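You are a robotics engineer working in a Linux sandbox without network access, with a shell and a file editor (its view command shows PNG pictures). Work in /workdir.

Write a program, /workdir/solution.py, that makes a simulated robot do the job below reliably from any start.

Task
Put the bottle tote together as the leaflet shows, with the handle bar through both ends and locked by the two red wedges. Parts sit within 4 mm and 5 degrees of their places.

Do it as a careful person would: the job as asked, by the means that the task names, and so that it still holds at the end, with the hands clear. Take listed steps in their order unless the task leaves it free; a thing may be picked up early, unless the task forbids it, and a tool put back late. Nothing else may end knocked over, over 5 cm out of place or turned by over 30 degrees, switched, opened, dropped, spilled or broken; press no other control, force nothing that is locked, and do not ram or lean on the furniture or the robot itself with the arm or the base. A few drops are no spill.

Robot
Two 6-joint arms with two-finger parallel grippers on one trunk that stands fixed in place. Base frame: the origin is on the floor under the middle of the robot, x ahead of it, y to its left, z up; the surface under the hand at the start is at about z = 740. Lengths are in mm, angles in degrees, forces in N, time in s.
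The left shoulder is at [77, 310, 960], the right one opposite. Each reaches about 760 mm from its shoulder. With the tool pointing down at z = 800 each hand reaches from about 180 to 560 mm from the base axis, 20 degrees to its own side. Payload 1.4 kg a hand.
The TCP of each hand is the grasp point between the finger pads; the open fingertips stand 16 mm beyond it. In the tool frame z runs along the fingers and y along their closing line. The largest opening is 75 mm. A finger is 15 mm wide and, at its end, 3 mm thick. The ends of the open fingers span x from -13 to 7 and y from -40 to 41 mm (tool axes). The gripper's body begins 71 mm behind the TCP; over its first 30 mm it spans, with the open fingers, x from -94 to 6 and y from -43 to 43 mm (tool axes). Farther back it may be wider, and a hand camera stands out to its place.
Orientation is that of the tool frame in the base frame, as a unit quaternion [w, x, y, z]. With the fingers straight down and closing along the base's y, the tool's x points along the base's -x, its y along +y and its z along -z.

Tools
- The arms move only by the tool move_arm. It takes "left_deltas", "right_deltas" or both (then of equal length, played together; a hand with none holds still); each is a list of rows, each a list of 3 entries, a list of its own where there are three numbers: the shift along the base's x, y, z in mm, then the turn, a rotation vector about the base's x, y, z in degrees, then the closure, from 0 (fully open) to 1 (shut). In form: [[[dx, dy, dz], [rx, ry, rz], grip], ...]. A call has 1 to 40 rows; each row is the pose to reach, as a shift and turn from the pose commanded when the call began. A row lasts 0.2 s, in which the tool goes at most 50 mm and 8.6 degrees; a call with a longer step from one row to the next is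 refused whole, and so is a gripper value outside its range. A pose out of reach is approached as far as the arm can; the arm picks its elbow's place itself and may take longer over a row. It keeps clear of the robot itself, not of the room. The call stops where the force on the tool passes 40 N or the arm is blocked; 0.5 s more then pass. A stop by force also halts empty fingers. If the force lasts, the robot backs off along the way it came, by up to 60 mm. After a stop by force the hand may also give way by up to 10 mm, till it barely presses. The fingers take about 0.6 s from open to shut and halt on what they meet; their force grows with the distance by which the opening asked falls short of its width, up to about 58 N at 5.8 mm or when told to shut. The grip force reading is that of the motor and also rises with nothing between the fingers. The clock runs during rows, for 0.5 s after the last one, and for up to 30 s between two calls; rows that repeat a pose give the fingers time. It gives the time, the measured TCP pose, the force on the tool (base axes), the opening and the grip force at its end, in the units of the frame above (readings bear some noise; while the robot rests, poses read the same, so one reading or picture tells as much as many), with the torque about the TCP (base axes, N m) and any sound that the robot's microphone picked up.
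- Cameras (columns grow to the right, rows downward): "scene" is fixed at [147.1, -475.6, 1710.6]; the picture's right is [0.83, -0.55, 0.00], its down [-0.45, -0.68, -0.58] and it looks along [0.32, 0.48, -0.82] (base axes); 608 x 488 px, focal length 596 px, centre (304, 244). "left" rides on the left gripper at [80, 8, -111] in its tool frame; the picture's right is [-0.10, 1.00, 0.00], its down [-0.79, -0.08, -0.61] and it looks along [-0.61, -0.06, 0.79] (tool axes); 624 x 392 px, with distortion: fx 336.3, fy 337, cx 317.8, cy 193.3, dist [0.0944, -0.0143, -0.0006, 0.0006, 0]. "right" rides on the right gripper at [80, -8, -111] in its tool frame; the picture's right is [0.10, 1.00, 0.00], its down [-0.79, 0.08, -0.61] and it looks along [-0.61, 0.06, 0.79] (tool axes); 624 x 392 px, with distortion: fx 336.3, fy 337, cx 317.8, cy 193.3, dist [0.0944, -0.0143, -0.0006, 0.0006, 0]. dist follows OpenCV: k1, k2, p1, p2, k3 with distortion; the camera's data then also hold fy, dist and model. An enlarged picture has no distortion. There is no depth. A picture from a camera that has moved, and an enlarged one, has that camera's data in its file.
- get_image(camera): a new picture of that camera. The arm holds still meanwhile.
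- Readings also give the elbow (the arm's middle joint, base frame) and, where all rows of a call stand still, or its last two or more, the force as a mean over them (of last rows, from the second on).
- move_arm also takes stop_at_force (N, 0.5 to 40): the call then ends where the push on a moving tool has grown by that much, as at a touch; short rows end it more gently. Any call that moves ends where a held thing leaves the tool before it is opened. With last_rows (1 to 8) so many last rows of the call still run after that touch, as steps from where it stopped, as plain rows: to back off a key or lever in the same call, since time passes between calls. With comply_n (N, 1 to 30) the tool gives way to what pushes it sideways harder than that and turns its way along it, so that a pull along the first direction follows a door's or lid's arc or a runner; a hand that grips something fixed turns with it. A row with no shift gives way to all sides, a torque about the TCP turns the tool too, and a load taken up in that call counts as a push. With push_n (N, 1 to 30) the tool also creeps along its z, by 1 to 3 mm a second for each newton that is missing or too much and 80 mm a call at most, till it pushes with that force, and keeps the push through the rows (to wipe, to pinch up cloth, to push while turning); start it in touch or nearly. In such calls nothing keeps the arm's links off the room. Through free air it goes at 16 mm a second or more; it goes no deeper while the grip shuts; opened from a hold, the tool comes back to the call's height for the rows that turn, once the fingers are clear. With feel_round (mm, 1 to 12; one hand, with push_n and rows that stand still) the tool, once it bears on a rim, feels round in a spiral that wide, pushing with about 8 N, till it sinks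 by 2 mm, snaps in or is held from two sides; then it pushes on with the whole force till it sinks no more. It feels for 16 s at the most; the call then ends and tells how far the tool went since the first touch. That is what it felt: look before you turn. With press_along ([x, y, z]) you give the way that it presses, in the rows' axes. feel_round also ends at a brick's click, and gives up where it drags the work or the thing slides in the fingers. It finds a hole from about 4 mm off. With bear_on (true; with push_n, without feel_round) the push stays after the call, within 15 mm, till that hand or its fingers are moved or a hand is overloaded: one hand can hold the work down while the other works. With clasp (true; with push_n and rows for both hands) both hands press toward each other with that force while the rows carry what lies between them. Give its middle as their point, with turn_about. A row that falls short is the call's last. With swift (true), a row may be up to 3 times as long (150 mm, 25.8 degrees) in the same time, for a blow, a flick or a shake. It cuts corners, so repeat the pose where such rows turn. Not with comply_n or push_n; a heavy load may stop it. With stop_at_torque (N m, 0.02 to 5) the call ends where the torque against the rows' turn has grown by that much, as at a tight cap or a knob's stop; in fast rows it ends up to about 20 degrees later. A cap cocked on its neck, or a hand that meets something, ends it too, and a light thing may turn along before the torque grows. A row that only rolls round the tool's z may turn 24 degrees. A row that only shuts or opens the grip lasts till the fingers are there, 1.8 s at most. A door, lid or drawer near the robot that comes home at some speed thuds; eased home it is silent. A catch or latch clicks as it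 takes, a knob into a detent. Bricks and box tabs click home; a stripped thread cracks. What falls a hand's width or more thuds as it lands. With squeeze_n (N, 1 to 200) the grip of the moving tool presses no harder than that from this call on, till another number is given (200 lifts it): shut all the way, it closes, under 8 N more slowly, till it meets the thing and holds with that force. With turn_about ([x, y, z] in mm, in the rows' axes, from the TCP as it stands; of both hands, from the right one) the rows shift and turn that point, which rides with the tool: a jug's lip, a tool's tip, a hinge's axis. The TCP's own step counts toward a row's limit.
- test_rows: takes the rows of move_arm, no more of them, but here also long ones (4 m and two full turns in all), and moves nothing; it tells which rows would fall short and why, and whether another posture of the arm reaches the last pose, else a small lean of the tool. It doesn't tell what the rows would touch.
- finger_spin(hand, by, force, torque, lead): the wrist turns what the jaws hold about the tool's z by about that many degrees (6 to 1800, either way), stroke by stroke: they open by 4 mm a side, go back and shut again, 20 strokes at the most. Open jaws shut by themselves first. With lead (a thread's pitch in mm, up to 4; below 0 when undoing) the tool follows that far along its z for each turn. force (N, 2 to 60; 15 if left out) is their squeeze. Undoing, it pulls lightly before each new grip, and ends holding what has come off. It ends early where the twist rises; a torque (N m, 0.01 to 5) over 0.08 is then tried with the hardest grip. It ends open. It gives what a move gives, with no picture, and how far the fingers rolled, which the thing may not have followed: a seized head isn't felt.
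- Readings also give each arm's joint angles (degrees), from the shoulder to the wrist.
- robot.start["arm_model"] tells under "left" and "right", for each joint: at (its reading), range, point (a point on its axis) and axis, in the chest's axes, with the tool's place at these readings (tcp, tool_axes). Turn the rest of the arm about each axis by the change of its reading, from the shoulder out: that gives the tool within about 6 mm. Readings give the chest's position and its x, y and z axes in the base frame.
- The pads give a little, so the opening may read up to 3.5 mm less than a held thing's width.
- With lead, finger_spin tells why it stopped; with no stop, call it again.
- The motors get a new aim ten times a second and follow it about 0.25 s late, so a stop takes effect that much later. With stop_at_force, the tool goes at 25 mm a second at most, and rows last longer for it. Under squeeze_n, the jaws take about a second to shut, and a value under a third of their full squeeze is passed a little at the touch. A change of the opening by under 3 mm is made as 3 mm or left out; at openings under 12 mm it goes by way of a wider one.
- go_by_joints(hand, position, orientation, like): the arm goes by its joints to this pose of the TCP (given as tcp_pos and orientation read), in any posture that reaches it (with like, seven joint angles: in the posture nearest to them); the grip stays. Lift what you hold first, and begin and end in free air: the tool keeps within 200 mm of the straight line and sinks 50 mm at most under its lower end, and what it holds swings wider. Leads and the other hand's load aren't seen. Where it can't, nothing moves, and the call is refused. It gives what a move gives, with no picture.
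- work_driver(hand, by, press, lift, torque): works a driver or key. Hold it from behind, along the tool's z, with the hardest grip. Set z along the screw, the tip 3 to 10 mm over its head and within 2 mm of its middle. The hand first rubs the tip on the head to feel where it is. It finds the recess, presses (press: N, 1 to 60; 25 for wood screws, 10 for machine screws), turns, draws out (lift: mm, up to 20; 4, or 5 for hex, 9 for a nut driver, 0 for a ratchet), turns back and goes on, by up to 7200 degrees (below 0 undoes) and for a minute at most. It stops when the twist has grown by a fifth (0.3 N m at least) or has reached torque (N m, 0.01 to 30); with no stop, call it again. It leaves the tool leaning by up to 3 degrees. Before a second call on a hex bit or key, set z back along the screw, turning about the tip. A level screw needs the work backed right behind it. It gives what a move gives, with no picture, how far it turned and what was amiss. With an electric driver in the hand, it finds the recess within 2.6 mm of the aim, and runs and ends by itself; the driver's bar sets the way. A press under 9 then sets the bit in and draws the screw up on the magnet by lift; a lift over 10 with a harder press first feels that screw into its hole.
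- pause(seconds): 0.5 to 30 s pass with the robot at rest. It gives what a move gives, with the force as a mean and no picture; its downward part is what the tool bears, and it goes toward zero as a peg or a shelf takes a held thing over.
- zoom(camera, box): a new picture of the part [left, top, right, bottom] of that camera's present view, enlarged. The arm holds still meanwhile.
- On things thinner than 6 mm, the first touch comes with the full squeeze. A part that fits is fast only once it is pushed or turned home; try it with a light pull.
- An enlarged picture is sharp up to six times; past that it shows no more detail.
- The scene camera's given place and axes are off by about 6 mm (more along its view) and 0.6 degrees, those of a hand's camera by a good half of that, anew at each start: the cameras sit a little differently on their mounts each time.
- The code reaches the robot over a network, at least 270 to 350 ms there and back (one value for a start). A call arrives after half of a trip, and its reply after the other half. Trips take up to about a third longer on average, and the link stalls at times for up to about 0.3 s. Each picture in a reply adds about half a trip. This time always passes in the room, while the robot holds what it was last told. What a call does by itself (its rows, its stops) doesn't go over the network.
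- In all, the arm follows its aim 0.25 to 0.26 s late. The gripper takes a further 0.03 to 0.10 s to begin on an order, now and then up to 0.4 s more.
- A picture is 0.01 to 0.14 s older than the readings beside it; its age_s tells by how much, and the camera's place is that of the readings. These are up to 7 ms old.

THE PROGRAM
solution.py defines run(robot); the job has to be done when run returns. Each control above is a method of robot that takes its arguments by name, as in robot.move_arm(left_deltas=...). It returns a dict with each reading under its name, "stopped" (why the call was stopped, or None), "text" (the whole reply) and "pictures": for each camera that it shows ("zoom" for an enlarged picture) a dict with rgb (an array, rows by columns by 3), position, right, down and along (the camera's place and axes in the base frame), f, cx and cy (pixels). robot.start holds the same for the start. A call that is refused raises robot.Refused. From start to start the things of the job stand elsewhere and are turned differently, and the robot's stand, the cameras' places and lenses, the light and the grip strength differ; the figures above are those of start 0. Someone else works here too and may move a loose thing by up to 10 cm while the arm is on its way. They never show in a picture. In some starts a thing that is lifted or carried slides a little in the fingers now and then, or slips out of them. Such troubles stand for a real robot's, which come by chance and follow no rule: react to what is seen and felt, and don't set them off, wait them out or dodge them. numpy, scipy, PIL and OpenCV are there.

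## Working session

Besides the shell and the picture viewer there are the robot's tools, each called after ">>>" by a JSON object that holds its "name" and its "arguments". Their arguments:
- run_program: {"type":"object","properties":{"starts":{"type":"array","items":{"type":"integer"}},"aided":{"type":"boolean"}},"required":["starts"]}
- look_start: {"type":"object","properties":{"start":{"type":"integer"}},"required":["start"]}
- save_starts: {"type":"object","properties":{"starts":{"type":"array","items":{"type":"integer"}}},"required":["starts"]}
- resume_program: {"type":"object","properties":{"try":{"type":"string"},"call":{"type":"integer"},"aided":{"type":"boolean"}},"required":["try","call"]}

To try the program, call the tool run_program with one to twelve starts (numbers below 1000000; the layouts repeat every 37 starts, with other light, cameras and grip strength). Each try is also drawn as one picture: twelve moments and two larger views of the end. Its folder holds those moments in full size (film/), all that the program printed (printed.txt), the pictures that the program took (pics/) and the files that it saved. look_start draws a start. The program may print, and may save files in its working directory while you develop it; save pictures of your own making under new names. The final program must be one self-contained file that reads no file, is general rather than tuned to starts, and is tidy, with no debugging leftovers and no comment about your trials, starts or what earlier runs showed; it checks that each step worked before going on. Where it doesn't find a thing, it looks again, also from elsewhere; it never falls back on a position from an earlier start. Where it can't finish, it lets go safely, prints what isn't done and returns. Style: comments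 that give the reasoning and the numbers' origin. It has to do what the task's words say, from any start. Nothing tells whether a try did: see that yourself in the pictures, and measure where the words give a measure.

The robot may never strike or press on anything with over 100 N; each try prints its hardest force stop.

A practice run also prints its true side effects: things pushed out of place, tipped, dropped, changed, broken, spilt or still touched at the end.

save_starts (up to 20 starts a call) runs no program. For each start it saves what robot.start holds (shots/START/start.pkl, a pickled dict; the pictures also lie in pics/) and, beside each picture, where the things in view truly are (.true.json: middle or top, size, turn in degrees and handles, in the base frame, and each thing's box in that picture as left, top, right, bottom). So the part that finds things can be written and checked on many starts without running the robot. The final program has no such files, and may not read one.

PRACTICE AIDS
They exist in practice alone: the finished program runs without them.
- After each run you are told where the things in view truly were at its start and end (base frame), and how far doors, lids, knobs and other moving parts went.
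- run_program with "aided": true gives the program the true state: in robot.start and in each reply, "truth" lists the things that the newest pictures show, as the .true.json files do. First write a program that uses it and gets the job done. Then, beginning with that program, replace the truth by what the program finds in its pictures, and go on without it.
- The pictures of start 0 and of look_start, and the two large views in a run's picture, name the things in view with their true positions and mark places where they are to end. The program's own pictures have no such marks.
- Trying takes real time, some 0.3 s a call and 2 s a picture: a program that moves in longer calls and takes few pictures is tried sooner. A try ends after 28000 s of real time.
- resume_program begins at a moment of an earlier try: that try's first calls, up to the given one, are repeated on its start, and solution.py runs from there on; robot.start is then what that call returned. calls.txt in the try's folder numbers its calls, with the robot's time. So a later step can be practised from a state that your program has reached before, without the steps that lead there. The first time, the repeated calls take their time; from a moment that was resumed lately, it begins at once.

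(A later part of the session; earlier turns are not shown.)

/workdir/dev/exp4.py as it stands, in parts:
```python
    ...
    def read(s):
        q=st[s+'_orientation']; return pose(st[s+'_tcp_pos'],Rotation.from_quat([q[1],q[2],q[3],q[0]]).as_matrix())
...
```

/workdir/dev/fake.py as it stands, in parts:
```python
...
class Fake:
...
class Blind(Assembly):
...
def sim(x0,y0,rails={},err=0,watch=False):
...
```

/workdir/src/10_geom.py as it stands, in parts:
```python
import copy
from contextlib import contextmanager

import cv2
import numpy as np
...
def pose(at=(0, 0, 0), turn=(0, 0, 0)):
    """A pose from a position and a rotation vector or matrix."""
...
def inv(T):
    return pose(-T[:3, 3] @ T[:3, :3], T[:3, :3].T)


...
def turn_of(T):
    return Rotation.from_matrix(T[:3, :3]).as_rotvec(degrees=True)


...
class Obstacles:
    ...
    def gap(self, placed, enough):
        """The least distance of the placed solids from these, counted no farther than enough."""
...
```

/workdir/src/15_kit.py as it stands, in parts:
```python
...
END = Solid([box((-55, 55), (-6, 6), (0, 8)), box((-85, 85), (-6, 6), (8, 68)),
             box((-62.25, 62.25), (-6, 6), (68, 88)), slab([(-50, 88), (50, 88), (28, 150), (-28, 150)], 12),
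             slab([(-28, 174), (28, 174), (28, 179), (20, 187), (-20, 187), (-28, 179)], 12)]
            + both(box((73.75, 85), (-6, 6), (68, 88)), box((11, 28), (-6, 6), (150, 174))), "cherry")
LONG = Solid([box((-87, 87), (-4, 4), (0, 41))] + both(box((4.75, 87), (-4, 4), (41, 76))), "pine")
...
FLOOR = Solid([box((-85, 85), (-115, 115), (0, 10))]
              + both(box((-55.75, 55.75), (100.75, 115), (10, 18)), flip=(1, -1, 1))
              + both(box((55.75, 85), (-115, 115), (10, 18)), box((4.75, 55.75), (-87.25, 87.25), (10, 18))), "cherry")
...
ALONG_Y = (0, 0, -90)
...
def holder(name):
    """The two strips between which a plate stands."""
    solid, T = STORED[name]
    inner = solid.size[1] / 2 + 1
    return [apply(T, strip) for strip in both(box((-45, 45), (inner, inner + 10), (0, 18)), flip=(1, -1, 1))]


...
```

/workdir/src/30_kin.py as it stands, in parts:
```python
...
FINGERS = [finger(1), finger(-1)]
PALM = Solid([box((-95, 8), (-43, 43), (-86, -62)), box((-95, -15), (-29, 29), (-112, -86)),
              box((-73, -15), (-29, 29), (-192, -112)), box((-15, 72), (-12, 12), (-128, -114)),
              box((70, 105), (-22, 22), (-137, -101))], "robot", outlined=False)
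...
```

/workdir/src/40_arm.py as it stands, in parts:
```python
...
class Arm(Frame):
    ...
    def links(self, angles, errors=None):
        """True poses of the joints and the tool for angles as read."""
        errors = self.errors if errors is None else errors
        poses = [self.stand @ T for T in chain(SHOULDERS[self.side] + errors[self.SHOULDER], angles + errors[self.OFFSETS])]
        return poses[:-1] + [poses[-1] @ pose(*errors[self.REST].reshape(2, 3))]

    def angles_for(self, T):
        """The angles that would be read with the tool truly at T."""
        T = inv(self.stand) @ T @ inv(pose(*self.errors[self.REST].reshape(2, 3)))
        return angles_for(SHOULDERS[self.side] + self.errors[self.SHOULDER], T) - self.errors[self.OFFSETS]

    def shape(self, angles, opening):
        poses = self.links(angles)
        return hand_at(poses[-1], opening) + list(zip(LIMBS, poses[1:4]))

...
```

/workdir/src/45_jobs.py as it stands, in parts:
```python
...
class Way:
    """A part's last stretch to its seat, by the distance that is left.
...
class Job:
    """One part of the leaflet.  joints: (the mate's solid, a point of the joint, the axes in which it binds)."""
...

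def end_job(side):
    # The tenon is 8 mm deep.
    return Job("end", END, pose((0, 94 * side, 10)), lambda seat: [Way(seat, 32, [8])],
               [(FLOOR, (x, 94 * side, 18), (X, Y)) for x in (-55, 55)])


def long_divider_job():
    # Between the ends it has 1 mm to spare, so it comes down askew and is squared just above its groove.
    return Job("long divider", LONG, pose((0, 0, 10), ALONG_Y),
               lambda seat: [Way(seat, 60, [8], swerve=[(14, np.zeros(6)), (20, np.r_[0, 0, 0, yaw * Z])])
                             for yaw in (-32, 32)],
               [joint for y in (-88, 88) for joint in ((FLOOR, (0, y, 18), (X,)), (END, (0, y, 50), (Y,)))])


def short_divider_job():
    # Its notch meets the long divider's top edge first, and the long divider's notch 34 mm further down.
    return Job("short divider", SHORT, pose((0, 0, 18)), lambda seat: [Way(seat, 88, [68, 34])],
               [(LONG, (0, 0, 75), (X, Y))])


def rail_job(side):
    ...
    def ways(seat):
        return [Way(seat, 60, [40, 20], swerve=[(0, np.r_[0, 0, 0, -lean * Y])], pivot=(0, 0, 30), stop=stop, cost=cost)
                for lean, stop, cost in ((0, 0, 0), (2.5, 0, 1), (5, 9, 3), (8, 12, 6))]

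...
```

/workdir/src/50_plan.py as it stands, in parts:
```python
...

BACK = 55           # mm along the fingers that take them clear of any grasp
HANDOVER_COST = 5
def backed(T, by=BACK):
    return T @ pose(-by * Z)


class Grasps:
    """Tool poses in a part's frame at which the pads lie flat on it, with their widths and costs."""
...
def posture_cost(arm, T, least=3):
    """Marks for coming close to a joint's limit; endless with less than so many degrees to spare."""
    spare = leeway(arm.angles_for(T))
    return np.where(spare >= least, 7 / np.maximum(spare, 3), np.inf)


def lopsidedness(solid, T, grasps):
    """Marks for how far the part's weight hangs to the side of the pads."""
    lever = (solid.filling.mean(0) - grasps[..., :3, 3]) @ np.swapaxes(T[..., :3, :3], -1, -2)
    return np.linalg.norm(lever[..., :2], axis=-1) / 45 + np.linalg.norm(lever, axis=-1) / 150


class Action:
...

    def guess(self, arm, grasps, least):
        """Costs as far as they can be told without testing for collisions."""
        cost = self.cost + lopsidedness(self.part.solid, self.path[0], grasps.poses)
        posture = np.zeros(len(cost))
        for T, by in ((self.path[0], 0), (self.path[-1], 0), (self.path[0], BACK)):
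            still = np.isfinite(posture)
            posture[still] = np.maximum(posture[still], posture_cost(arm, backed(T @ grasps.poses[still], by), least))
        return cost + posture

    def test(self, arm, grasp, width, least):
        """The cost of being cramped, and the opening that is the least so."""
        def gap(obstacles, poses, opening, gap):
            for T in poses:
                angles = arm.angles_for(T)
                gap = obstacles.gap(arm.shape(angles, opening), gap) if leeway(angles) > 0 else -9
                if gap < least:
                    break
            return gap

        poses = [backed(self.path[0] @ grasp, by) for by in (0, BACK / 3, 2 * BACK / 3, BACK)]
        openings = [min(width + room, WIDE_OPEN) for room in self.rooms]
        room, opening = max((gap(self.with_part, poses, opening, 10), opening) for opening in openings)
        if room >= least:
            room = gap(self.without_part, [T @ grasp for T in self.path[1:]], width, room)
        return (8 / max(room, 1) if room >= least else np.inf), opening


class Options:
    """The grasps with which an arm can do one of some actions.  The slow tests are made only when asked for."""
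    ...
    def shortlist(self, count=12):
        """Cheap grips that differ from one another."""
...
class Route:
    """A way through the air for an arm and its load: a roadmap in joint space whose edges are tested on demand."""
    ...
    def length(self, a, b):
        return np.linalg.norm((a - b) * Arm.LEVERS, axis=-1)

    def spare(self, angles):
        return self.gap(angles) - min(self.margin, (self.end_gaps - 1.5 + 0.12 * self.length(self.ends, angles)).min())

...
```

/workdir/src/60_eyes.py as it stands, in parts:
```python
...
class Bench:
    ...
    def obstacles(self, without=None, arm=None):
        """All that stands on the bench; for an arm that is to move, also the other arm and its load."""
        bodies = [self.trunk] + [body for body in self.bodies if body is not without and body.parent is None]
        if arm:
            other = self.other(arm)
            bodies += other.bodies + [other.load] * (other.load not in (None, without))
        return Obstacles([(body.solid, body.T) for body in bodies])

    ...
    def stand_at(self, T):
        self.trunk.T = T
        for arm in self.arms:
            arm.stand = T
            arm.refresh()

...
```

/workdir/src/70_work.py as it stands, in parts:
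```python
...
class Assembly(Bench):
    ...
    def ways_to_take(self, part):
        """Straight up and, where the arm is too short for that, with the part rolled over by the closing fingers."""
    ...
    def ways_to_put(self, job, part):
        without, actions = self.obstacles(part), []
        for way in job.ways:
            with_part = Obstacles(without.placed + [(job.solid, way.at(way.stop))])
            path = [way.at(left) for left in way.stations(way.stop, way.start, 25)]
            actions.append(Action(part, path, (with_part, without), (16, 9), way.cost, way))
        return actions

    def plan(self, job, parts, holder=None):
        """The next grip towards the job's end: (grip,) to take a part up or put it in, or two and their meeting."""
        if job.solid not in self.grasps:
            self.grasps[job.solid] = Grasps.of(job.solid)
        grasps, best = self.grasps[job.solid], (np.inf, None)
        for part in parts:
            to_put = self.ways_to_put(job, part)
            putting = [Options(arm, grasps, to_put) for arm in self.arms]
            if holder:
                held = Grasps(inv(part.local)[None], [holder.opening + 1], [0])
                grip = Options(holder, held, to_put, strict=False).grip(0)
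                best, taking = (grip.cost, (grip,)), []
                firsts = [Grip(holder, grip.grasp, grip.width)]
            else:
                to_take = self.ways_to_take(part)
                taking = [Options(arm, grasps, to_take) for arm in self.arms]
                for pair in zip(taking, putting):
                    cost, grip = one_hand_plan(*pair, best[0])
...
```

```bash
cd /workdir && cat dev/fake.py dev/lib.py dev/draw.py dev/mont.py
```

```text
from lib import *
class Fake:
    def __init__(self,s=0):
        self.start=pickle.load(open(f'/workdir/shots/{s}/start.pkl','rb')); self.st=dict(self.start); self.n=0; self.rows=0
        self.T={}
        for side in SHOULDERS:
            w,x,y,z=self.st[side+'_orientation']; self.T[side]=pose(self.st[side+'_tcp_pos'],Rotation.from_quat([x,y,z,w]).as_matrix())
        self.width={}
    def move_arm(self,**kw):
        self.n+=1
        for side in SHOULDERS:
            rows=kw.get(side+'_deltas')
            if rows:
                assert len(rows)<=40; self.rows+=len(rows)
                T=self.T[side]=moved(self.T[side],np.r_[rows[-1][0],rows[-1][1]]); x,y,z,w=Rotation.from_matrix(T[:3,:3]).as_quat()
                self.st.update({side+'_tcp_pos':T[:3,3],side+'_orientation':[w,x,y,z],side+'_opening':max(75*(1-rows[-1][2]),self.width.get(side,0))})
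        return dict(self.st,stopped=None,text='')
class Blind(Assembly):
    def look(self,*a,**k): return None
    def shown(self,*a): return True
    def sits(self,part,job):
        part.T=min(job.seats,key=lambda T:np.abs(misplacement(part,T)).max()); return True
    def close_in(self,grip,*a):
        self.robot.width[grip.arm.side]=grip.width; super().close_in(grip,*a)
    def post_watcher(self,*a):
        if not self.watch: return []
        t=time.time(); r=super().post_watcher(*a); print('     watcher',r and r[0].camera.T[:3,3].round(),round(time.time()-t,1)); return r
    def plan(self,job,parts,holder=None):
        t=time.time(); p=super().plan(job,parts,holder)
        g=p[0] if len(p)==1 else p[1]; a=g.action
        print('  ',job.name,'take' if not holder else 'put ' if len(p)==1 else 'pass',g.arm.side,a and a.part.name,'cost %.1f act %.1f'%(g.cost,a.cost if a else 0),'at',g.grasp[:3,3].round(),'z',g.grasp[:3,2].round(2),'x',g.grasp[:3,0].round(1),'open',round(g.opening),'t %.1f'%(time.time()-t),flush=True)
        return p
def sim(x0,y0,rails={},err=0,watch=False):
    r=Fake(); a=Blind(r); a.watch=watch; a.stand_at(pose((-x0,-y0,-755)))
    for arm in a.arms:
        arm.errors[:9]=err*RANDOM.normal(size=9)*Arm.SPREAD[:9]*[.5,.5,.5,1,1,1,.6,.2,.5]; arm.refresh()
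    for p in a.parts:
        if p.name in rails: p.T=rails[p.name]@pose(-RAIL.centre)
    t=time.time(); print(x0,y0)
    for job in a.jobs:
        try: a.do(job)
        except Trouble as e:
            print('TROUBLE',e)
            for arm in a.arms:
                if arm.load: part=arm.load; arm.let_go()
            job.part=[p for p in a.parts if p.solid is job.solid and p not in a.seated][0]; job.part.T=job.seats[0]
    print('calls',r.n,'rows',r.rows,'time',round(time.time()-t))
if __name__=='__main__':
    sim(int(sys.argv[1]),int(sys.argv[2]),watch=len(sys.argv)>3)
import glob,pickle,time,sys
for _f in sorted(glob.glob('/workdir/src/[1-8]*.py')): exec(compile(open(_f).read(),_f,'exec'))
from mont import mont
np.set_printoptions(precision=2,suppress=True,linewidth=170)
def campose(P): return pose(P['position'],Rotation.from_matrix(np.array([P['right'],P['down'],P['along']]).T).as_matrix())
exec(open('/workdir/dev/draw.py').read())
def draw_fit(fit,view,k=1):
    im=cv2.resize(np.clip(255*(view.rgb/255)**.7,0,255).astype(np.uint8),None,fx=k,fy=k,interpolation=cv2.INTER_CUBIC)
    for m,t in zip(fit.marks,fit.trust):
        if m.view is view:
            for p,s,w in zip(m.pixel,m.span,t):
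                a,b=((p-s*.35)*k-.5)*16,((p+s*.35)*k-.5)*16
                cv2.line(im,tuple(int(v) for v in a),tuple(int(v) for v in b),(0,255,0) if w>.3 else (0,80,255),1,cv2.LINE_AA,4)
    return im
def draw_bodies(view,bodies,wanted=None,k=1):
    im=cv2.resize(np.clip(255*(view.rgb/255)**.7,0,255).astype(np.uint8),None,fx=k,fy=k,interpolation=cv2.INTER_CUBIC)
    m=Marks(view,bodies,wanted or bodies)
    for p,s in zip(m.pixel,m.span):
        a,b=((p-s*.35)*k-.5)*16,((p+s*.35)*k-.5)*16
        cv2.line(im,tuple(int(v) for v in a),tuple(int(v) for v in b),(0,255,255),1,cv2.LINE_AA,4)
    return im
import sys,glob
from PIL import Image,ImageDraw
def mont(files,out,cols=3,scale=1.0):
    ims=[Image.open(f).convert('RGB') if isinstance(f,str) else Image.fromarray(f) for f in files]
    w=int(max(i.width for i in ims)*scale);h=int(max(i.height for i in ims)*scale)
    M=Image.new('RGB',(w*cols,h*((len(ims)+cols-1)//cols)))
    for k,im in enumerate(ims):
        if scale!=1: im=im.resize((int(im.width*scale),int(im.height*scale)),Image.LANCZOS)
        if isinstance(files[k],str): ImageDraw.Draw(im).text((3,3),files[k].split('/')[-1],fill=(255,255,0))
        M.paste(im,(w*(k%cols),h*(k//cols)))
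    M.save(out)
if __name__=='__main__':
    mont(sys.argv[4:],sys.argv[1],int(sys.argv[2]),float(sys.argv[3]))
```

View /workdir/start0/pics/000_scene.png

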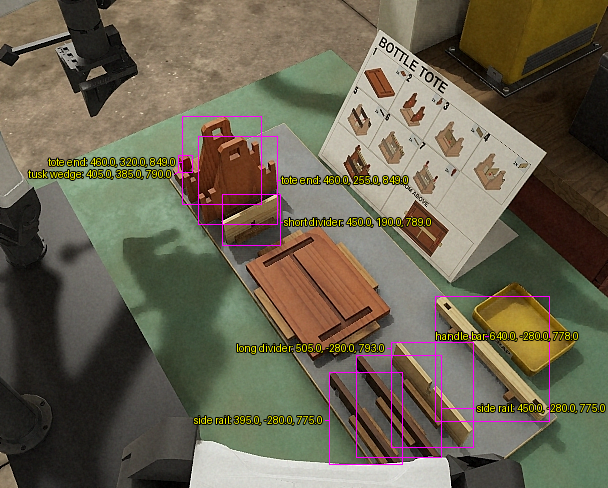

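```bash
cd /workdir && cat > dev/t9.py <<'EOF'
from fake import *
orig=Route.corners
def corners(self):
    try: return orig(self)
    except Trouble:
        print('ROUTE FAIL ends',self.ends.round(),'gaps',self.end_gaps,'margin',self.margin,'opening',self.opening)
        for a in self.ends:
            T=self.arm.links(a)[-1]; print(T[:3].round(2))
            print([round(self.obstacles.gap([s],60),1) for s in self.arm.shape(a,self.opening)])
        raise
Route.corners=corners
sim(475,0)
EOF
time python3 dev/t9.py
```

```text
475 0
   end take left far end cost 2.2 act 0.0 at [-16.   0. 148.] z [ 0.87  0.   -0.5 ] x [-0.5  0.  -0.9] open 34 t 0.4
   end put  left far end cost 2.0 act 0.0 at [-16.   0. 148.] z [ 0.87 -0.   -0.5 ] x [-0.5 -0.  -0.9] open 29 t 0.0
   end take left near end cost 1.6 act 0.0 at [  5.   0. 144.] z [ 0.34  0.   -0.94] x [-0.9  0.  -0.3] open 34 t 0.0
ROUTE FAIL ends [[-60.  33.  -4.  20.  48. -41.]
 [  3.  16.   2.  51.  -1.   3.]] gaps [18.33 11.  ] margin 18 opening 34.00000000034507
[[ -0.5   -0.     0.87 -63.78]
 [  0.     1.     0.   -94.  ]
 [ -0.87   0.    -0.5  182.68]]
[np.float64(18.3), np.float64(18.3), 60, np.float64(49.9), 60, 60]
[[ -0.94  -0.     0.34 -28.54]
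 [ -0.     1.    -0.   320.  ]
 [ -0.34  -0.    -0.94 195.46]]
[np.float64(11.0), np.float64(11.0), 60, 60, 60, 60]
TROUBLE no free way for the left arm
   long divider take right long divider cost 4.4 act 0.0 at [44.  0. 83.] z [-0.17 -0.   -0.98] x [ 1.   0.  -0.2] open 30 t 1.0
   long divider put  right long divider cost 5.7 act 0.0 at [44.  0. 83.] z [-0.17 -0.   -0.98] x [ 1.   0.  -0.2] open 25 t 0.0
ROUTE FAIL ends [[ -1.  42. -19.  68.  10. -91.]
 [ 35.  50. -41.  72.   4. -23.]] gaps [17.    8.98] margin 18 opening 8.000000000230045
[[  -0.     -1.      0.     30.  ]
 [  -0.98    0.      0.17 -324.31]
 [  -0.17    0.     -0.98  118.36]]
[60, 60, 60, np.float64(56.9), 60, 60]
[[ -0.52  -0.85   0.09 -23.48]
 [ -0.84   0.53   0.15 -37.58]
 [ -0.17   0.    -0.98 153.36]]
[np.float64(30.3), np.float64(17.9), np.float64(14.1), np.float64(52.3), 60, 60]
TROUBLE no free way for the right arm
   short divider take left short divider cost 1.9 act 0.0 at [-30.   0.  51.] z [ 0.5   0.   -0.87] x [-0.9  0.  -0.5] open 30 t 0.4
   short divider put  left short divider cost 2.1 act 0.0 at [-30.   0.  51.] z [ 0.5  -0.   -0.87] x [-0.9 -0.  -0.5] open 25 t 0.0
   rail take right rail 2 cost 2.7 act 0.0 at [-10.   0.  43.] z [-0.64 -0.   -0.77] x [ 0.8  0.  -0.6] open 32 t 4.3
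   rail put  right rail 2 cost 5.4 act 3.0 at [-10.  -0.  43.] z [-0.64  0.   -0.77] x [ 0.8  0.  -0.6] open 27 t 0.2
   rail take right rail 1 cost 2.8 act 0.0 at [-10.   0.  43.] z [-0.64 -0.   -0.77] x [ 0.8  0.  -0.6] open 32 t 5.5
   rail put  right rail 1 cost 2.0 act 0.0 at [-10.  -0.  43.] z [-0.64  0.   -0.77] x [ 0.8  0.  -0.6] open 27 t 0.2
   handle bar take right bar cost 10.1 act 4.0 at [120.   0.  16.] z [-0.17 -0.   -0.98] x [-1.   0.   0.2] open 42 t 5.9
   handle bar put  right bar cost 5.9 act 0.0 at [120.  -0.  16.] z [-0.17 -0.   -0.98] x [-1.   0.   0.2] open 37 t 0.1
   wedge take left wedge 2 cost 2.7 act 0.0 at [-1.  0. 66.] z [ 0.94  0.   -0.34] x [-0.3  0.  -0.9] open 34 t 0.4
   wedge put  left wedge 2 cost 1.4 act 0.0 at [-1. -0. 66.] z [ 0.94 -0.   -0.34] x [-0.3  0.  -0.9] open 29 t 0.0
   wedge take left wedge 1 cost 3.0 act 0.0 at [-1.  0. 70.] z [ 0.5   0.   -0.87] x [-0.9  0.  -0.5] open 34 t 0.8
   wedge put  left wedge 1 cost 1.5 act 0.0 at [-1.  0. 70.] z [ 0.5   0.   -0.87] x [-0.9 -0.  -0.5] open 29 t 0.0
calls 114 rows 1066 time 23
real	0m23.716s
user	0m24.144s
sys	0m0.245s
```

```bash
cd /workdir && python3 - <<'EOF'
import re
p='src/50_plan.py'; s=open(p).read()
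s=s.replace("BACK = 55           # mm along","BACK = 60           # mm along")
s=s.replace("""        room, opening = max((gap(self.with_part, poses, opening, 10), opening) for opening in openings)
        if room >= least:
""","""        room, opening = max((gap(self.with_part, poses, opening, 10), opening) for opening in openings)
        if room >= least:
            # The hand gets to the stand-back place, and leaves it, by a free route, which needs more room.
            room = min(room, gap(self.with_part, poses[-1:], opening, 20) - 8)
        if room >= least:
""")
s=s.replace("""        return self.gap(angles) - min(self.margin, (self.end_gaps - 1.5 + 0.12 * self.length(self.ends, angles)).min())""",
"""        wanted = self.end_gaps - 1.5 + 0.12 * np.maximum(self.length(self.ends, angles) - 60, 0)
        return self.gap(angles) - min(self.margin, wanted.min())""")
open(p,'w').write(s)
EOF
cat > dev/t9.py <<'EOF'
from fake import *
orig=Route.corners
def corners(self):
    try: return orig(self)
    except Trouble:
        print('ROUTE FAIL ends',self.ends.round(),'gaps',self.end_gaps,'margin',self.margin,'opening',self.opening)
        for a in self.ends:
            T=self.arm.links(a)[-1]; print(T[:3].round(2))
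            print([round(float(self.obstacles.gap([s],60)),1) for s in self.arm.shape(a,self.opening)])
        raise
Route.corners=corners
for a in sys.argv[1:]:
    x,y=map(int,a.split(','))
    sim(x,y,watch=False)
EOF
(python3 dev/t9.py 475,0 475,50 475,100 > /tmp/a.txt 2>&1 &  python3 dev/t9.py 525,0 525,50 525,100 > /tmp/b.txt 2>&1; wait); cat /tmp/a.txt /tmp/b.txt | cut -c1-150
```

```text
475 0
   end take left far end cost 2.2 act 0.0 at [-16.   0. 148.] z [ 0.87  0.   -0.5 ] x [-0.5  0.  -0.9] open 34 t 0.5
   end put  left far end cost 2.0 act 0.0 at [-16.   0. 148.] z [ 0.87 -0.   -0.5 ] x [-0.5 -0.  -0.9] open 29 t 0.0
   end take left near end cost 2.1 act 0.0 at [ 10.   0. 183.] z [ 0.77  0.   -0.64] x [-0.6  0.  -0.8] open 34 t 0.1
   end put  left near end cost 2.0 act 0.0 at [ 10.   0. 183.] z [ 0.77  0.   -0.64] x [-0.6 -0.  -0.8] open 29 t 0.0
   long divider take right long divider cost 4.4 act 0.0 at [44.  0. 83.] z [-0.17 -0.   -0.98] x [ 1.   0.  -0.2] open 30 t 1.0
   long divider put  right long divider cost 5.8 act 0.0 at [44. -0. 83.] z [-0.17  0.   -0.98] x [ 1.   0.  -0.2] open 25 t 0.0
   short divider take left short divider cost 1.9 act 0.0 at [-30.   0.  56.] z [ 0.5   0.   -0.87] x [-0.9  0.  -0.5] open 30 t 0.5
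   short divider put  left short divider cost 2.0 act 0.0 at [-30.  -0.  56.] z [ 0.5   0.   -0.87] x [-0.9 -0.  -0.5] open 25 t 0.0
   rail take right rail 2 cost 2.9 act 0.0 at [-19.   0.  43.] z [-0.64 -0.   -0.77] x [ 0.8  0.  -0.6] open 32 t 6.8
   rail put  right rail 2 cost 7.3 act 3.0 at [-19.   0.  43.] z [-0.64 -0.   -0.77] x [ 0.8 -0.  -0.6] open 27 t 0.2
   rail take right rail 1 cost 2.5 act 0.0 at [-13.   0.  42.] z [-0.34 -0.   -0.94] x [ 0.9  0.  -0.3] open 32 t 6.7
   rail put  right rail 1 cost 2.3 act 0.0 at [-13.  -0.  42.] z [-0.34  0.   -0.94] x [ 0.9  0.  -0.3] open 20 t 0.2
   handle bar take right bar cost 10.1 act 4.0 at [120.   0.  16.] z [-0.17 -0.   -0.98] x [-1.   0.   0.2] open 42 t 7.2
   handle bar put  right bar cost 6.5 act 0.0 at [120.  -0.  16.] z [-0.17 -0.   -0.98] x [-1.   0.   0.2] open 37 t 0.2
   wedge take left wedge 2 cost 1.8 act 0.0 at [-4.  0. 63.] z [ 0.87  0.   -0.5 ] x [-0.5  0.  -0.9] open 34 t 0.5
   wedge put  left wedge 2 cost 2.6 act 0.0 at [-4. -0. 63.] z [ 0.87  0.   -0.5 ] x [-0.5 -0.  -0.9] open 29 t 0.0
   wedge take left wedge 1 cost 3.0 act 0.0 at [-1.  0. 70.] z [ 0.5   0.   -0.87] x [-0.9  0.  -0.5] open 34 t 0.8
   wedge put  left wedge 1 cost 1.5 act 0.0 at [-1.  0. 70.] z [ 0.5   0.   -0.87] x [-0.9 -0.  -0.5] open 29 t 0.0
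calls 135 rows 1255 time 27
475 50
   end take left near end cost 2.2 act 0.0 at [-16.   0. 148.] z [ 0.87  0.   -0.5 ] x [-0.5  0.  -0.9] open 34 t 0.5
   end put  left near end cost 2.0 act 0.0 at [-16.   0. 148.] z [ 0.87 -0.   -0.5 ] x [-0.5  0.  -0.9] open 29 t 0.0
   end take left far end cost 2.1 act 0.0 at [ 10.   0. 183.] z [ 0.77  0.   -0.64] x [-0.6  0.  -0.8] open 34 t 0.1
   end put  left far end cost 2.0 act 0.0 at [ 10.  -0. 183.] z [ 0.77  0.   -0.64] x [-0.6  0.  -0.8] open 29 t 0.0
TROUBLE there is no grasp that gets the long divider to its place
   short divider take left short divider cost 1.7 act 0.0 at [23.  0. 61.] z [ 0.34  0.   -0.94] x [-0.9  0.  -0.3] open 30 t 0.4
   short divider put  left short divider cost 2.1 act 0.0 at [23.  0. 61.] z [ 0.34 -0.   -0.94] x [-0.9  0.  -0.3] open 25 t 0.0
   rail take right rail 1 cost 5.2 act 0.0 at [117.   0.  28.] z [-0.34 -0.   -0.94] x [-0.9  0.   0.3] open 32 t 5.1
   rail put  right rail 1 cost 5.6 act 0.0 at [117.  -0.  28.] z [-0.34  0.   -0.94] x [-0.9  0.   0.3] open 27 t 0.2
   rail take right rail 2 cost 3.1 act 0.0 at [-12.   0.  44.] z [-0.5  -0.   -0.87] x [ 0.9  0.  -0.5] open 32 t 4.3
   rail put  right rail 2 cost 1.8 act 0.0 at [-12.   0.  44.] z [-0.5  -0.   -0.87] x [ 0.9 -0.  -0.5] open 27 t 0.2
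   handle bar take right bar cost 9.1 act 3.0 at [123.   0.  21.] z [-0.5  -0.   -0.87] x [ 0.9  0.  -0.5] open 42 t 6.2
   handle bar put  right bar cost 6.0 act 0.0 at [123.   0.  21.] z [-0.5  -0.   -0.87] x [ 0.9 -0.  -0.5] open 37 t 0.1
   wedge take left wedge 2 cost 1.8 act 0.0 at [-4.  0. 63.] z [ 0.87  0.   -0.5 ] x [-0.5  0.  -0.9] open 34 t 0.7
   wedge put  left wedge 2 cost 2.4 act 0.0 at [-4. -0. 63.] z [ 0.87  0.   -0.5 ] x [-0.5 -0.  -0.9] open 29 t 0.0
   wedge take left wedge 1 cost 2.9 act 0.0 at [-6.  0. 67.] z [ 0.87  0.   -0.5 ] x [-0.5  0.  -0.9] open 34 t 0.6
   wedge put  left wedge 1 cost 1.5 act 0.0 at [-6.  0. 67.] z [ 0.87  0.   -0.5 ] x [-0.5  0.  -0.9] open 29 t 0.0
calls 118 rows 1055 time 22
475 100
   end take left near end cost 2.1 act 0.0 at [-17.   0. 138.] z [ 0.94  0.   -0.34] x [-0.3  0.  -0.9] open 34 t 0.5
   end put  left near end cost 2.0 act 0.0 at [-17.  -0. 138.] z [ 0.94  0.   -0.34] x [-0.3 -0.  -0.9] open 29 t 0.0
   end take left far end cost 2.1 act 0.0 at [ 10.   0. 183.] z [ 0.77  0.   -0.64] x [-0.6  0.  -0.8] open 34 t 0.1
   end put  left far end cost 2.1 act 0.0 at [ 10.  -0. 183.] z [ 0.77  0.   -0.64] x [-0.6 -0.  -0.8] open 29 t 0.0
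TROUBLE there is no grasp that gets the long divider to its place
   short divider take left short divider cost 1.7 act 0.0 at [23.  0. 61.] z [ 0.34  0.   -0.94] x [-0.9  0.  -0.3] open 30 t 0.4
   short divider put  left short divider cost 2.0 act 0.0 at [23. -0. 61.] z [ 0.34  0.   -0.94] x [-0.9 -0.  -0.3] open 25 t 0.0
   rail take left rail 1 cost 3.7 act 0.0 at [27.  0. 43.] z [ 0.64  0.   -0.77] x [-0.8  0.  -0.6] open 32 t 2.0
   rail put  left rail 1 cost 3.4 act 0.0 at [27.  0. 43.] z [ 0.64 -0.   -0.77] x [-0.8 -0.  -0.6] open 27 t 0.2
   rail take right rail 2 cost 3.1 act 0.0 at [-12.   0.  44.] z [-0.5  -0.   -0.87] x [ 0.9  0.  -0.5] open 32 t 3.4
   rail put  right rail 2 cost 2.0 act 0.0 at [-12.   0.  44.] z [-0.5  -0.   -0.87] x [ 0.9 -0.  -0.5] open 27 t 0.2
   handle bar take right bar cost 9.1 act 3.0 at [124.   0.  20.] z [-0.64 -0.   -0.77] x [ 0.8  0.  -0.6] open 42 t 6.2
   handle bar put  right bar cost 5.3 act 0.0 at [124.   0.  20.] z [-0.64 -0.   -0.77] x [ 0.8 -0.  -0.6] open 37 t 0.1
   wedge take left wedge 1 cost 2.7 act 0.0 at [-1.  0. 66.] z [ 0.94  0.   -0.34] x [-0.3  0.  -0.9] open 34 t 0.9
   wedge put  left wedge 1 cost 1.3 act 0.0 at [-1. -0. 66.] z [ 0.94  0.   -0.34] x [-0.3 -0.  -0.9] open 29 t 0.0
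   wedge take left wedge 2 cost 2.5 act 0.0 at [-1.  0. 66.] z [ 0.94  0.   -0.34] x [-0.3  0.  -0.9] open 34 t 0.4
   wedge put  left wedge 2 cost 1.4 act 0.0 at [-1.  0. 66.] z [ 0.94  0.   -0.34] x [-0.3 -0.  -0.9] open 29 t 0.0
calls 119 rows 1086 time 18
525 0
   end take left far end cost 2.0 act 0.0 at [-17.   0. 138.] z [ 0.94  0.   -0.34] x [-0.3  0.  -0.9] open 34 t 0.5
   end put  left far end cost 2.0 act 0.0 at [-17.   0. 138.] z [ 0.94  0.   -0.34] x [-0.3 -0.  -0.9] open 29 t 0.0
   end take left near end cost 2.0 act 0.0 at [-17.   0. 138.] z [ 0.94  0.   -0.34] x [-0.3  0.  -0.9] open 34 t 0.1
   end put  left near end cost 2.0 act 0.0 at [-17.  -0. 138.] z [ 0.94  0.   -0.34] x [-0.3 -0.  -0.9] open 29 t 0.0
TROUBLE there is no grasp that gets the long divider to its place
   short divider take left short divider cost 1.8 act 0.0 at [-30.   0.  56.] z [ 0.5   0.   -0.87] x [-0.9  0.  -0.5] open 30 t 0.4
   short divider put  left short divider cost 2.1 act 0.0 at [-30.  -0.  56.] z [ 0.5   0.   -0.87] x [-0.9 -0.  -0.5] open 25 t 0.0
   rail take right rail 1 cost 6.1 act 0.0 at [118.   0.  28.] z [-0.5  -0.   -0.87] x [-0.9  0.   0.5] open 32 t 8.7
   rail put  right rail 1 cost 11.9 act 6.0 at [118.   0.  28.] z [-0.5   0.   -0.87] x [-0.9 -0.   0.5] open 27 t 2.8
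   rail take right rail 2 cost 3.2 act 0.0 at [-12.   0.  44.] z [-0.5  -0.   -0.87] x [ 0.9  0.  -0.5] open 32 t 4.7
   rail put  right rail 2 cost 1.9 act 0.0 at [-12.   0.  44.] z [-0.5  -0.   -0.87] x [ 0.9 -0.  -0.5] open 27 t 0.2
   handle bar take right bar cost 8.3 act 4.0 at [-17. -16.  11.] z [0.17 0.98 0.  ] x [ 1.  -0.2  0. ] open 44 t 6.8
   handle bar pass left bar cost 12.5 act 0.0 at [118.   1.  11.] z [-0.77 -0.64 -0.  ] x [-0.6  0.8  0. ] open 38 t 3.4
   handle bar put  left bar cost 11.7 act 0.0 at [118.   1.  11.] z [-0.77 -0.64 -0.  ] x [-0.6  0.8  0. ] open 39 t 2.9
   wedge take left wedge 2 cost 2.8 act 0.0 at [-1.  0. 66.] z [ 0.94  0.   -0.34] x [-0.3  0.  -0.9] open 34 t 0.4
   wedge put  left wedge 2 cost 1.4 act 0.0 at [-1. -0. 66.] z [ 0.94  0.   -0.34] x [-0.3  0.  -0.9] open 29 t 0.0
   wedge take left wedge 1 cost 2.8 act 0.0 at [-6.  0. 67.] z [ 0.87  0.   -0.5 ] x [-0.5  0.  -0.9] open 34 t 0.5
   wedge put  left wedge 1 cost 1.5 act 0.0 at [-6. -0. 67.] z [ 0.87  0.   -0.5 ] x [-0.5 -0.  -0.9] open 29 t 0.0
calls 129 rows 1164 time 35
525 50
   end take left near end cost 2.0 act 0.0 at [-17.   0. 138.] z [ 0.94  0.   -0.34] x [-0.3  0.  -0.9] open 34 t 0.4
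   end put  left near end cost 2.0 act 0.0 at [-17.  -0. 138.] z [ 0.94 -0.   -0.34] x [-0.3  0.  -0.9] open 29 t 0.0
   end take left far end cost 2.0 act 0.0 at [-17.   0. 138.] z [ 0.94  0.   -0.34] x [-0.3  0.  -0.9] open 34 t 0.1
   end put  left far end cost 2.0 act 0.0 at [-17.   0. 138.] z [ 0.94 -0.   -0.34] x [-0.3  0.  -0.9] open 29 t 0.0
TROUBLE there is no grasp that gets the long divider to its place
   short divider take left short divider cost 1.8 act 0.0 at [-30.   0.  56.] z [ 0.5   0.   -0.87] x [-0.9  0.  -0.5] open 30 t 0.4
   short divider put  left short divider cost 2.0 act 0.0 at [-30.  -0.  56.] z [ 0.5   0.   -0.87] x [-0.9 -0.  -0.5] open 25 t 0.0
   rail take right rail 1 cost 6.6 act 0.0 at [119.   0.  27.] z [-0.64 -0.   -0.77] x [-0.8  0.   0.6] open 32 t 7.1
   rail put  right rail 1 cost 9.6 act 3.0 at [119.  -0.  27.] z [-0.64 -0.   -0.77] x [-0.8  0.   0.6] open 27 t 2.3
   rail take right rail 2 cost 3.1 act 0.0 at [-12.   0.  44.] z [-0.5  -0.   -0.87] x [ 0.9  0.  -0.5] open 32 t 3.0
   rail put  right rail 2 cost 2.1 act 0.0 at [-12.  -0.  44.] z [-0.5   0.   -0.87] x [ 0.9 -0.  -0.5] open 27 t 0.2
TROUBLE there is no grasp that gets the handle bar to its place
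   wedge take left wedge 1 cost 2.7 act 0.0 at [-1.  0. 66.] z [ 0.94  0.   -0.34] x [-0.3  0.  -0.9] open 34 t 0.5
   wedge put  left wedge 1 cost 1.3 act 0.0 at [-1.  0. 66.] z [ 0.94  0.   -0.34] x [-0.3 -0.  -0.9] open 29 t 0.0
   wedge take left wedge 2 cost 2.5 act 0.0 at [-1.  0. 66.] z [ 0.94  0.   -0.34] x [-0.3  0.  -0.9] open 34 t 0.4
   wedge put  left wedge 2 cost 1.3 act 0.0 at [-1.  0. 66.] z [ 0.94 -0.   -0.34] x [-0.3  0.  -0.9] open 29 t 0.0
calls 101 rows 926 time 23
525 100
   end take left near end cost 1.9 act 0.0 at [-17.   0. 138.] z [ 0.94  0.   -0.34] x [-0.3  0.  -0.9] open 34 t 0.5
   end put  left near end cost 2.0 act 0.0 at [-17.  -0. 138.] z [ 0.94  0.   -0.34] x [-0.3 -0.  -0.9] open 29 t 0.0
   end take left far end cost 2.0 act 0.0 at [-17.   0. 138.] z [ 0.94  0.   -0.34] x [-0.3  0.  -0.9] open 34 t 0.1
   end put  left far end cost 2.1 act 0.0 at [-17.   0. 138.] z [ 0.94  0.   -0.34] x [-0.3 -0.  -0.9] open 29 t 0.0
TROUBLE there is no grasp that gets the long divider to its place
   short divider take left short divider cost 1.8 act 0.0 at [-30.   0.  56.] z [ 0.5   0.   -0.87] x [-0.9  0.  -0.5] open 30 t 0.4
   short divider put  left short divider cost 2.0 act 0.0 at [-30.   0.  56.] z [ 0.5  -0.   -0.87] x [-0.9  0.  -0.5] open 25 t 0.0
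   rail take right rail 1 cost 6.7 act 0.0 at [120.   0.  34.] z [-0.77 -0.   -0.64] x [-0.6  0.   0.8] open 32 t 6.1
   rail put  right rail 1 cost 8.4 act 1.0 at [120.  -0.  34.] z [-0.77  0.   -0.64] x [-0.6  0.   0.8] open 20 t 0.1
   rail take right rail 2 cost 2.8 act 0.0 at [-27.   0.  43.] z [-0.64 -0.   -0.77] x [ 0.8  0.  -0.6] open 32 t 2.5
   rail put  right rail 2 cost 3.6 act 0.0 at [-27.   0.  43.] z [-0.64  0.   -0.77] x [ 0.8 -0.  -0.6] open 27 t 0.2
TROUBLE there is no grasp that gets the handle bar to its place
   wedge take left wedge 1 cost 2.5 act 0.0 at [-1.  0. 66.] z [ 0.94  0.   -0.34] x [-0.3  0.  -0.9] open 34 t 0.7
   wedge put  left wedge 1 cost 1.3 act 0.0 at [-1.  0. 66.] z [ 0.94  0.   -0.34] x [-0.3 -0.  -0.9] open 29 t 0.0
   wedge take left wedge 2 cost 2.4 act 0.0 at [-1.  0. 66.] z [ 0.94  0.   -0.34] x [-0.3  0.  -0.9] open 34 t 0.4
   wedge put  left wedge 2 cost 1.3 act 0.0 at [-1. -0. 66.] z [ 0.94  0.   -0.34] x [-0.3 -0.  -0.9] open 29 t 0.0
calls 100 rows 894 time 20
```

```bash
cd /workdir && python3 - <<'EOF'
p='src/45_jobs.py'; s=open(p).read()
old=s[s.index("def long_divider_job():"):s.index("def short_divider_job():")]
new='''def long_divider_job():
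    # Between the ends it has 1 mm to spare, so it comes in askew and is squared just above its groove.  The hand
    # stands upright between the ends; where the arm is too short for that, the divider leans towards the robot.
    # The groove allows 10 degrees, and from 6 the divider rights itself.
    def ways(seat):
        return [Way(seat, 36, [8], cost=cost, swerve=[(8, tilt(lean)), (14, tilt(lean + 1)), (22, tilt(2 * lean + 3, yaw))])
                for lean, cost in ((0, 0), (2.5, 0.5), (5, 1.5), (7.5, 5)) for yaw in (-40, 40)]

    return Job("long divider", LONG, pose((0, 0, 10), ALONG_Y), ways,
               [joint for y in (-88, 88) for joint in ((FLOOR, (0, y, 18), (X,)), (END, (0, y, 50), (Y,)))])


'''
s=s.replace(old,new)
s=s.replace('''def end_job(side):''','''def tilt(lean, yaw=0):
    """The step that leans a part towards the robot and turns it about the upright."""
    return np.r_[0, 0, 0, turn_of(pose(turn=-lean * Y) @ pose(turn=yaw * Z))]


def end_job(side):''')
s=s.replace("swerve=[(0, np.r_[0, 0, 0, -lean * Y])]","swerve=[(0, tilt(lean))]")
open(p,'w').write(s)
EOF
cat > dev/t10.py <<'EOF'
from fake import *
x0,y0,j=map(int,sys.argv[1:4])
r=Fake(); a=Blind(r); a.stand_at(pose((-x0,-y0,-755)))
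for job in a.jobs[:j]:
    job.part=[p for p in a.parts if p.solid is job.solid and p not in a.seated][0]; job.part.T=job.seats[0]
job=a.jobs[j]; part=[p for p in a.parts if p.solid is job.solid and p not in a.seated][0]
G=Grasps.of(job.solid); print(len(G.poses))
for name,acts in (('take',a.ways_to_take(part)),('put',a.ways_to_put(job,part))):
    for arm in a.arms:
        t=time.time(); o=Options(arm,G,acts); L=o.shortlist()
        print(name,arm.side,'finite',np.isfinite(o.guess).sum(),'tested',len(o.known),'n',len(L),'t %.1f'%(time.time()-t))
        for g in L[:5]:
            W=g.action.path[0]@g.grasp
            print('    cost %.1f act %.1f'%(g.cost,g.action.cost),'at',W[:3,3].round(),'z',W[:3,2].round(2),'x',W[:3,0].round(1),'open',round(g.opening),'ang',arm.angles_for(W).round())
EOF
python3 dev/t10.py 525 0 2; python3 dev/t10.py 525 50 6
```

```text
5812
take left finite 21 tested 6 n 0 t 0.0
take right finite 622 tested 12 n 12 t 0.0
    cost 1.8 act 0.0 at [  30. -280.   52.] z [ 0. -0. -1.] x [ 0. -1.  0.] open 30 ang [  7.  61. -38.  67.  -0. -83.]
    cost 2.1 act 0.0 at [  30. -296.   52.] z [ 0.   -0.17 -0.98] x [-0.   1.  -0.2] open 30 ang [ -1.  59. -35.  66. -10.  89.]
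    cost 2.1 act 0.0 at [  30. -263.   52.] z [ 0. -0. -1.] x [-0.  1. -0.] open 30 ang [ -1.  59. -35.  66.   0.  89.]
    cost 2.4 act 0.0 at [  30. -314.   52.] z [ 0. -0. -1.] x [ 0. -1.  0.] open 30 ang [  3.  60. -35.  66.  -0. -87.]
    cost 2.5 act 0.0 at [  30. -249.   57.] z [-0.    0.34 -0.94] x [ 0.  -0.9 -0.3] open 30 ang [  4.  59. -36.  66.  20. -86.]
put left finite 1380 tested 400 n 0 t 1.2
put right finite 1380 tested 400 n 0 t 1.2
25848
take left finite 152 tested 23 n 0 t 0.3
take right finite 9762 tested 211 n 12 t 1.4
    cost 8.9 act 5.0 at [ 157. -293.   33.] z [ 0.77 -0.34 -0.54] x [-0.3 -0.9  0.2] open 44 ang [ 17.  68. -20.  -8. -34. -78.]
    cost 8.9 act 5.0 at [ 157. -291.   33.] z [ 0.77  0.34 -0.54] x [-0.3  0.9  0.2] open 44 ang [ -4.  64.  -9. -19.  24.  87.]
    cost 9.0 act 4.0 at [ 154. -296.   33.] z [ 0.44  0.87 -0.23] x [ 0.8 -0.5 -0.4] open 44 ang [ -8.  69. -14. -19.  66. -99.]
    cost 10.5 act 5.0 at [ 158. -255.   32.] z [ 0.81 -0.17 -0.56] x [-0.1 -1.   0.1] open 44 ang [ 19.  65. -16. -11. -25. -78.]
    cost 9.3 act 5.0 at [ 157. -259.   33.] z [ 0.77  0.34 -0.54] x [-0.3  0.9  0.2] open 44 ang [ -1.  63.  -8. -20.  21.  89.]
put left finite 1800 tested 400 n 0 t 1.5
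put right finite 2918 tested 400 n 0 t 1.5
```

```bash
cd /workdir && python3 - <<'EOF'
p='src/10_geom.py'; s=open(p).read()
s=s.replace("from contextlib import contextmanager\n","from contextlib import contextmanager\nfrom functools import cached_property\n")
s=s.rstrip('\n')+'''

    CELL, CORNER, CELLS = 3, np.array([-330, -600, -18]), np.array([250, 400, 100])  # a grid over the table

    @cached_property
    def _grid(self):
        grid = np.zeros(self.CELLS, bool)
        for planes, low, high in zip(self.planes, self.low, self.high):
            low, high = (np.clip(np.ceil((end - self.CORNER) / self.CELL), 0, self.CELLS).astype(int) for end in (low, high))
            cells = tuple(map(slice, low, high))
            x, y, z = (start + self.CELL * index for start, index in zip(self.CORNER, np.ogrid[cells]))
            grid[cells] |= np.all([a * x + b * y + c * z + d < 0 for a, b, c, d in planes], axis=0)
        return grid

    def contain(self, points):
        """A rough test for a great many points at once."""
        cells = np.clip(np.round((points - self.CORNER) / self.CELL), 0, self.CELLS - 1).astype(int)
        return self._grid[cells[..., 0], cells[..., 1], cells[..., 2]]


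'''
open(p,'w').write(s)
p='src/50_plan.py'; s=open(p).read()
old=s[s.index("    def guess(self, arm, grasps, least):"):s.index("    def test(self, arm, grasp, width, least):")]
new='''    def guess(self, arm, grasps, least):
        """Costs as far as they can be told without measuring the room around the hand."""
        cost = self.cost + lopsidedness(self.part.solid, self.path[0], grasps.poses)
        posture = np.zeros(len(cost))
        for T, by in ((self.path[0], 0), (self.path[-1], 0), (self.path[0], BACK)):
            still = np.flatnonzero(np.isfinite(posture))
            hands = backed(T @ grasps.poses[still], by)
            posture[still] = np.maximum(posture[still], posture_cost(arm, hands, least))
            reached = np.isfinite(posture[still])
            still, hands = still[reached], hands[reached]
            for solid, side in ((PALM, 0), (FINGERS[0], 1), (FINGERS[1], -1)):
                points = np.vstack([solid.corners, solid.skin[::7]]) + side * (grasps.widths[still, None, None] / 2 + 3) * Y
                points = points @ hands[:, :3, :3].transpose(0, 2, 1) + hands[:, None, :3, 3]
                posture[still[self.without_part.contain(points).any(1)]] = np.inf
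        return cost + posture

'''
s=s.replace(old,new)
open(p,'w').write(s)
p='src/70_work.py'; s=open(p).read()
s=s.replace("held = Grasps(inv(part.local)[None], [holder.opening + 1], [0])","held = Grasps(inv(part.local)[None], np.array([holder.opening + 1]), [0])")
open(p,'w').write(s)
EOF
python3 dev/t10.py 525 0 2; python3 dev/t10.py 525 50 6
```

```text
5812
take left finite 0 tested 0 n 0 t 0.0
take right finite 612 tested 12 n 12 t 0.1
    cost 1.8 act 0.0 at [  30. -280.   52.] z [ 0. -0. -1.] x [ 0. -1.  0.] open 30 ang [  7.  61. -38.  67.  -0. -83.]
    cost 2.1 act 0.0 at [  30. -296.   52.] z [ 0.   -0.17 -0.98] x [-0.   1.  -0.2] open 30 ang [ -1.  59. -35.  66. -10.  89.]
    cost 2.1 act 0.0 at [  30. -263.   52.] z [ 0. -0. -1.] x [-0.  1. -0.] open 30 ang [ -1.  59. -35.  66.   0.  89.]
    cost 2.4 act 0.0 at [  30. -314.   52.] z [ 0. -0. -1.] x [ 0. -1.  0.] open 30 ang [  3.  60. -35.  66.  -0. -87.]
    cost 2.5 act 0.0 at [  30. -249.   57.] z [-0.    0.34 -0.94] x [ 0.  -0.9 -0.3] open 30 ang [  4.  59. -36.  66.  20. -86.]
put left finite 140 tested 64 n 0 t 0.4
put right finite 164 tested 70 n 0 t 0.4
25848
take left finite 0 tested 0 n 0 t 0.2
take right finite 7485 tested 60 n 12 t 1.3
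    cost 8.9 act 5.0 at [ 156. -282.   33.] z [ 0.81  0.17 -0.56] x [ 0.1 -1.  -0.1] open 44 ang [ 10.  58.  -1. -23.   2. -84.]
    cost 9.1 act 5.0 at [ 156. -286.   33.] z [ 0.81 -0.17 -0.56] x [ 0.1  1.  -0.1] open 44 ang [  6.  57.   1. -22. -15.  93.]
    cost 9.7 act 5.0 at [ 156. -255.   33.] z [ 0.81 -0.17 -0.56] x [ 0.1  1.  -0.1] open 44 ang [ 10.  58.  -1. -20. -18.  96.]
    cost 9.6 act 5.0 at [ 156. -313.   33.] z [ 0.81  0.17 -0.56] x [ 0.1 -1.  -0.1] open 44 ang [  6.  57.   1. -23.   5. -87.]
    cost 9.8 act 5.0 at [ 155. -321.   34.] z [ 0.81  0.17 -0.56] x [-0.1  1.   0.1] open 44 ang [ -5.  60.  -3. -21.  14.  87.]
put left finite 710 tested 164 n 2 t 1.3
    cost 13.4 act 0.0 at [ -1. 118. 172.] z [ 0.64 -0.77  0.  ] x [-0.8 -0.6  0. ] open 38 ang [  3.  44.  33. -77. -53. -90.]
    cost 13.5 act 0.0 at [ -1. 118. 172.] z [ 0.64 -0.77  0.  ] x [-0.8 -0.6  0. ] open 38 ang [  3.  44.  33. -77. -53. -90.]
put right finite 1088 tested 218 n 2 t 1.3
    cost 12.4 act 0.0 at [  -1. -118.  172.] z [0.64 0.77 0.  ] x [-0.8  0.6  0. ] open 38 ang [ 11.  44.  31. -75.  39.  90.]
    cost 12.6 act 0.0 at [  -1. -118.  172.] z [0.64 0.77 0.  ] x [-0.8  0.6  0. ] open 38 ang [ 11.  44.  31. -75.  39.  90.]
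```

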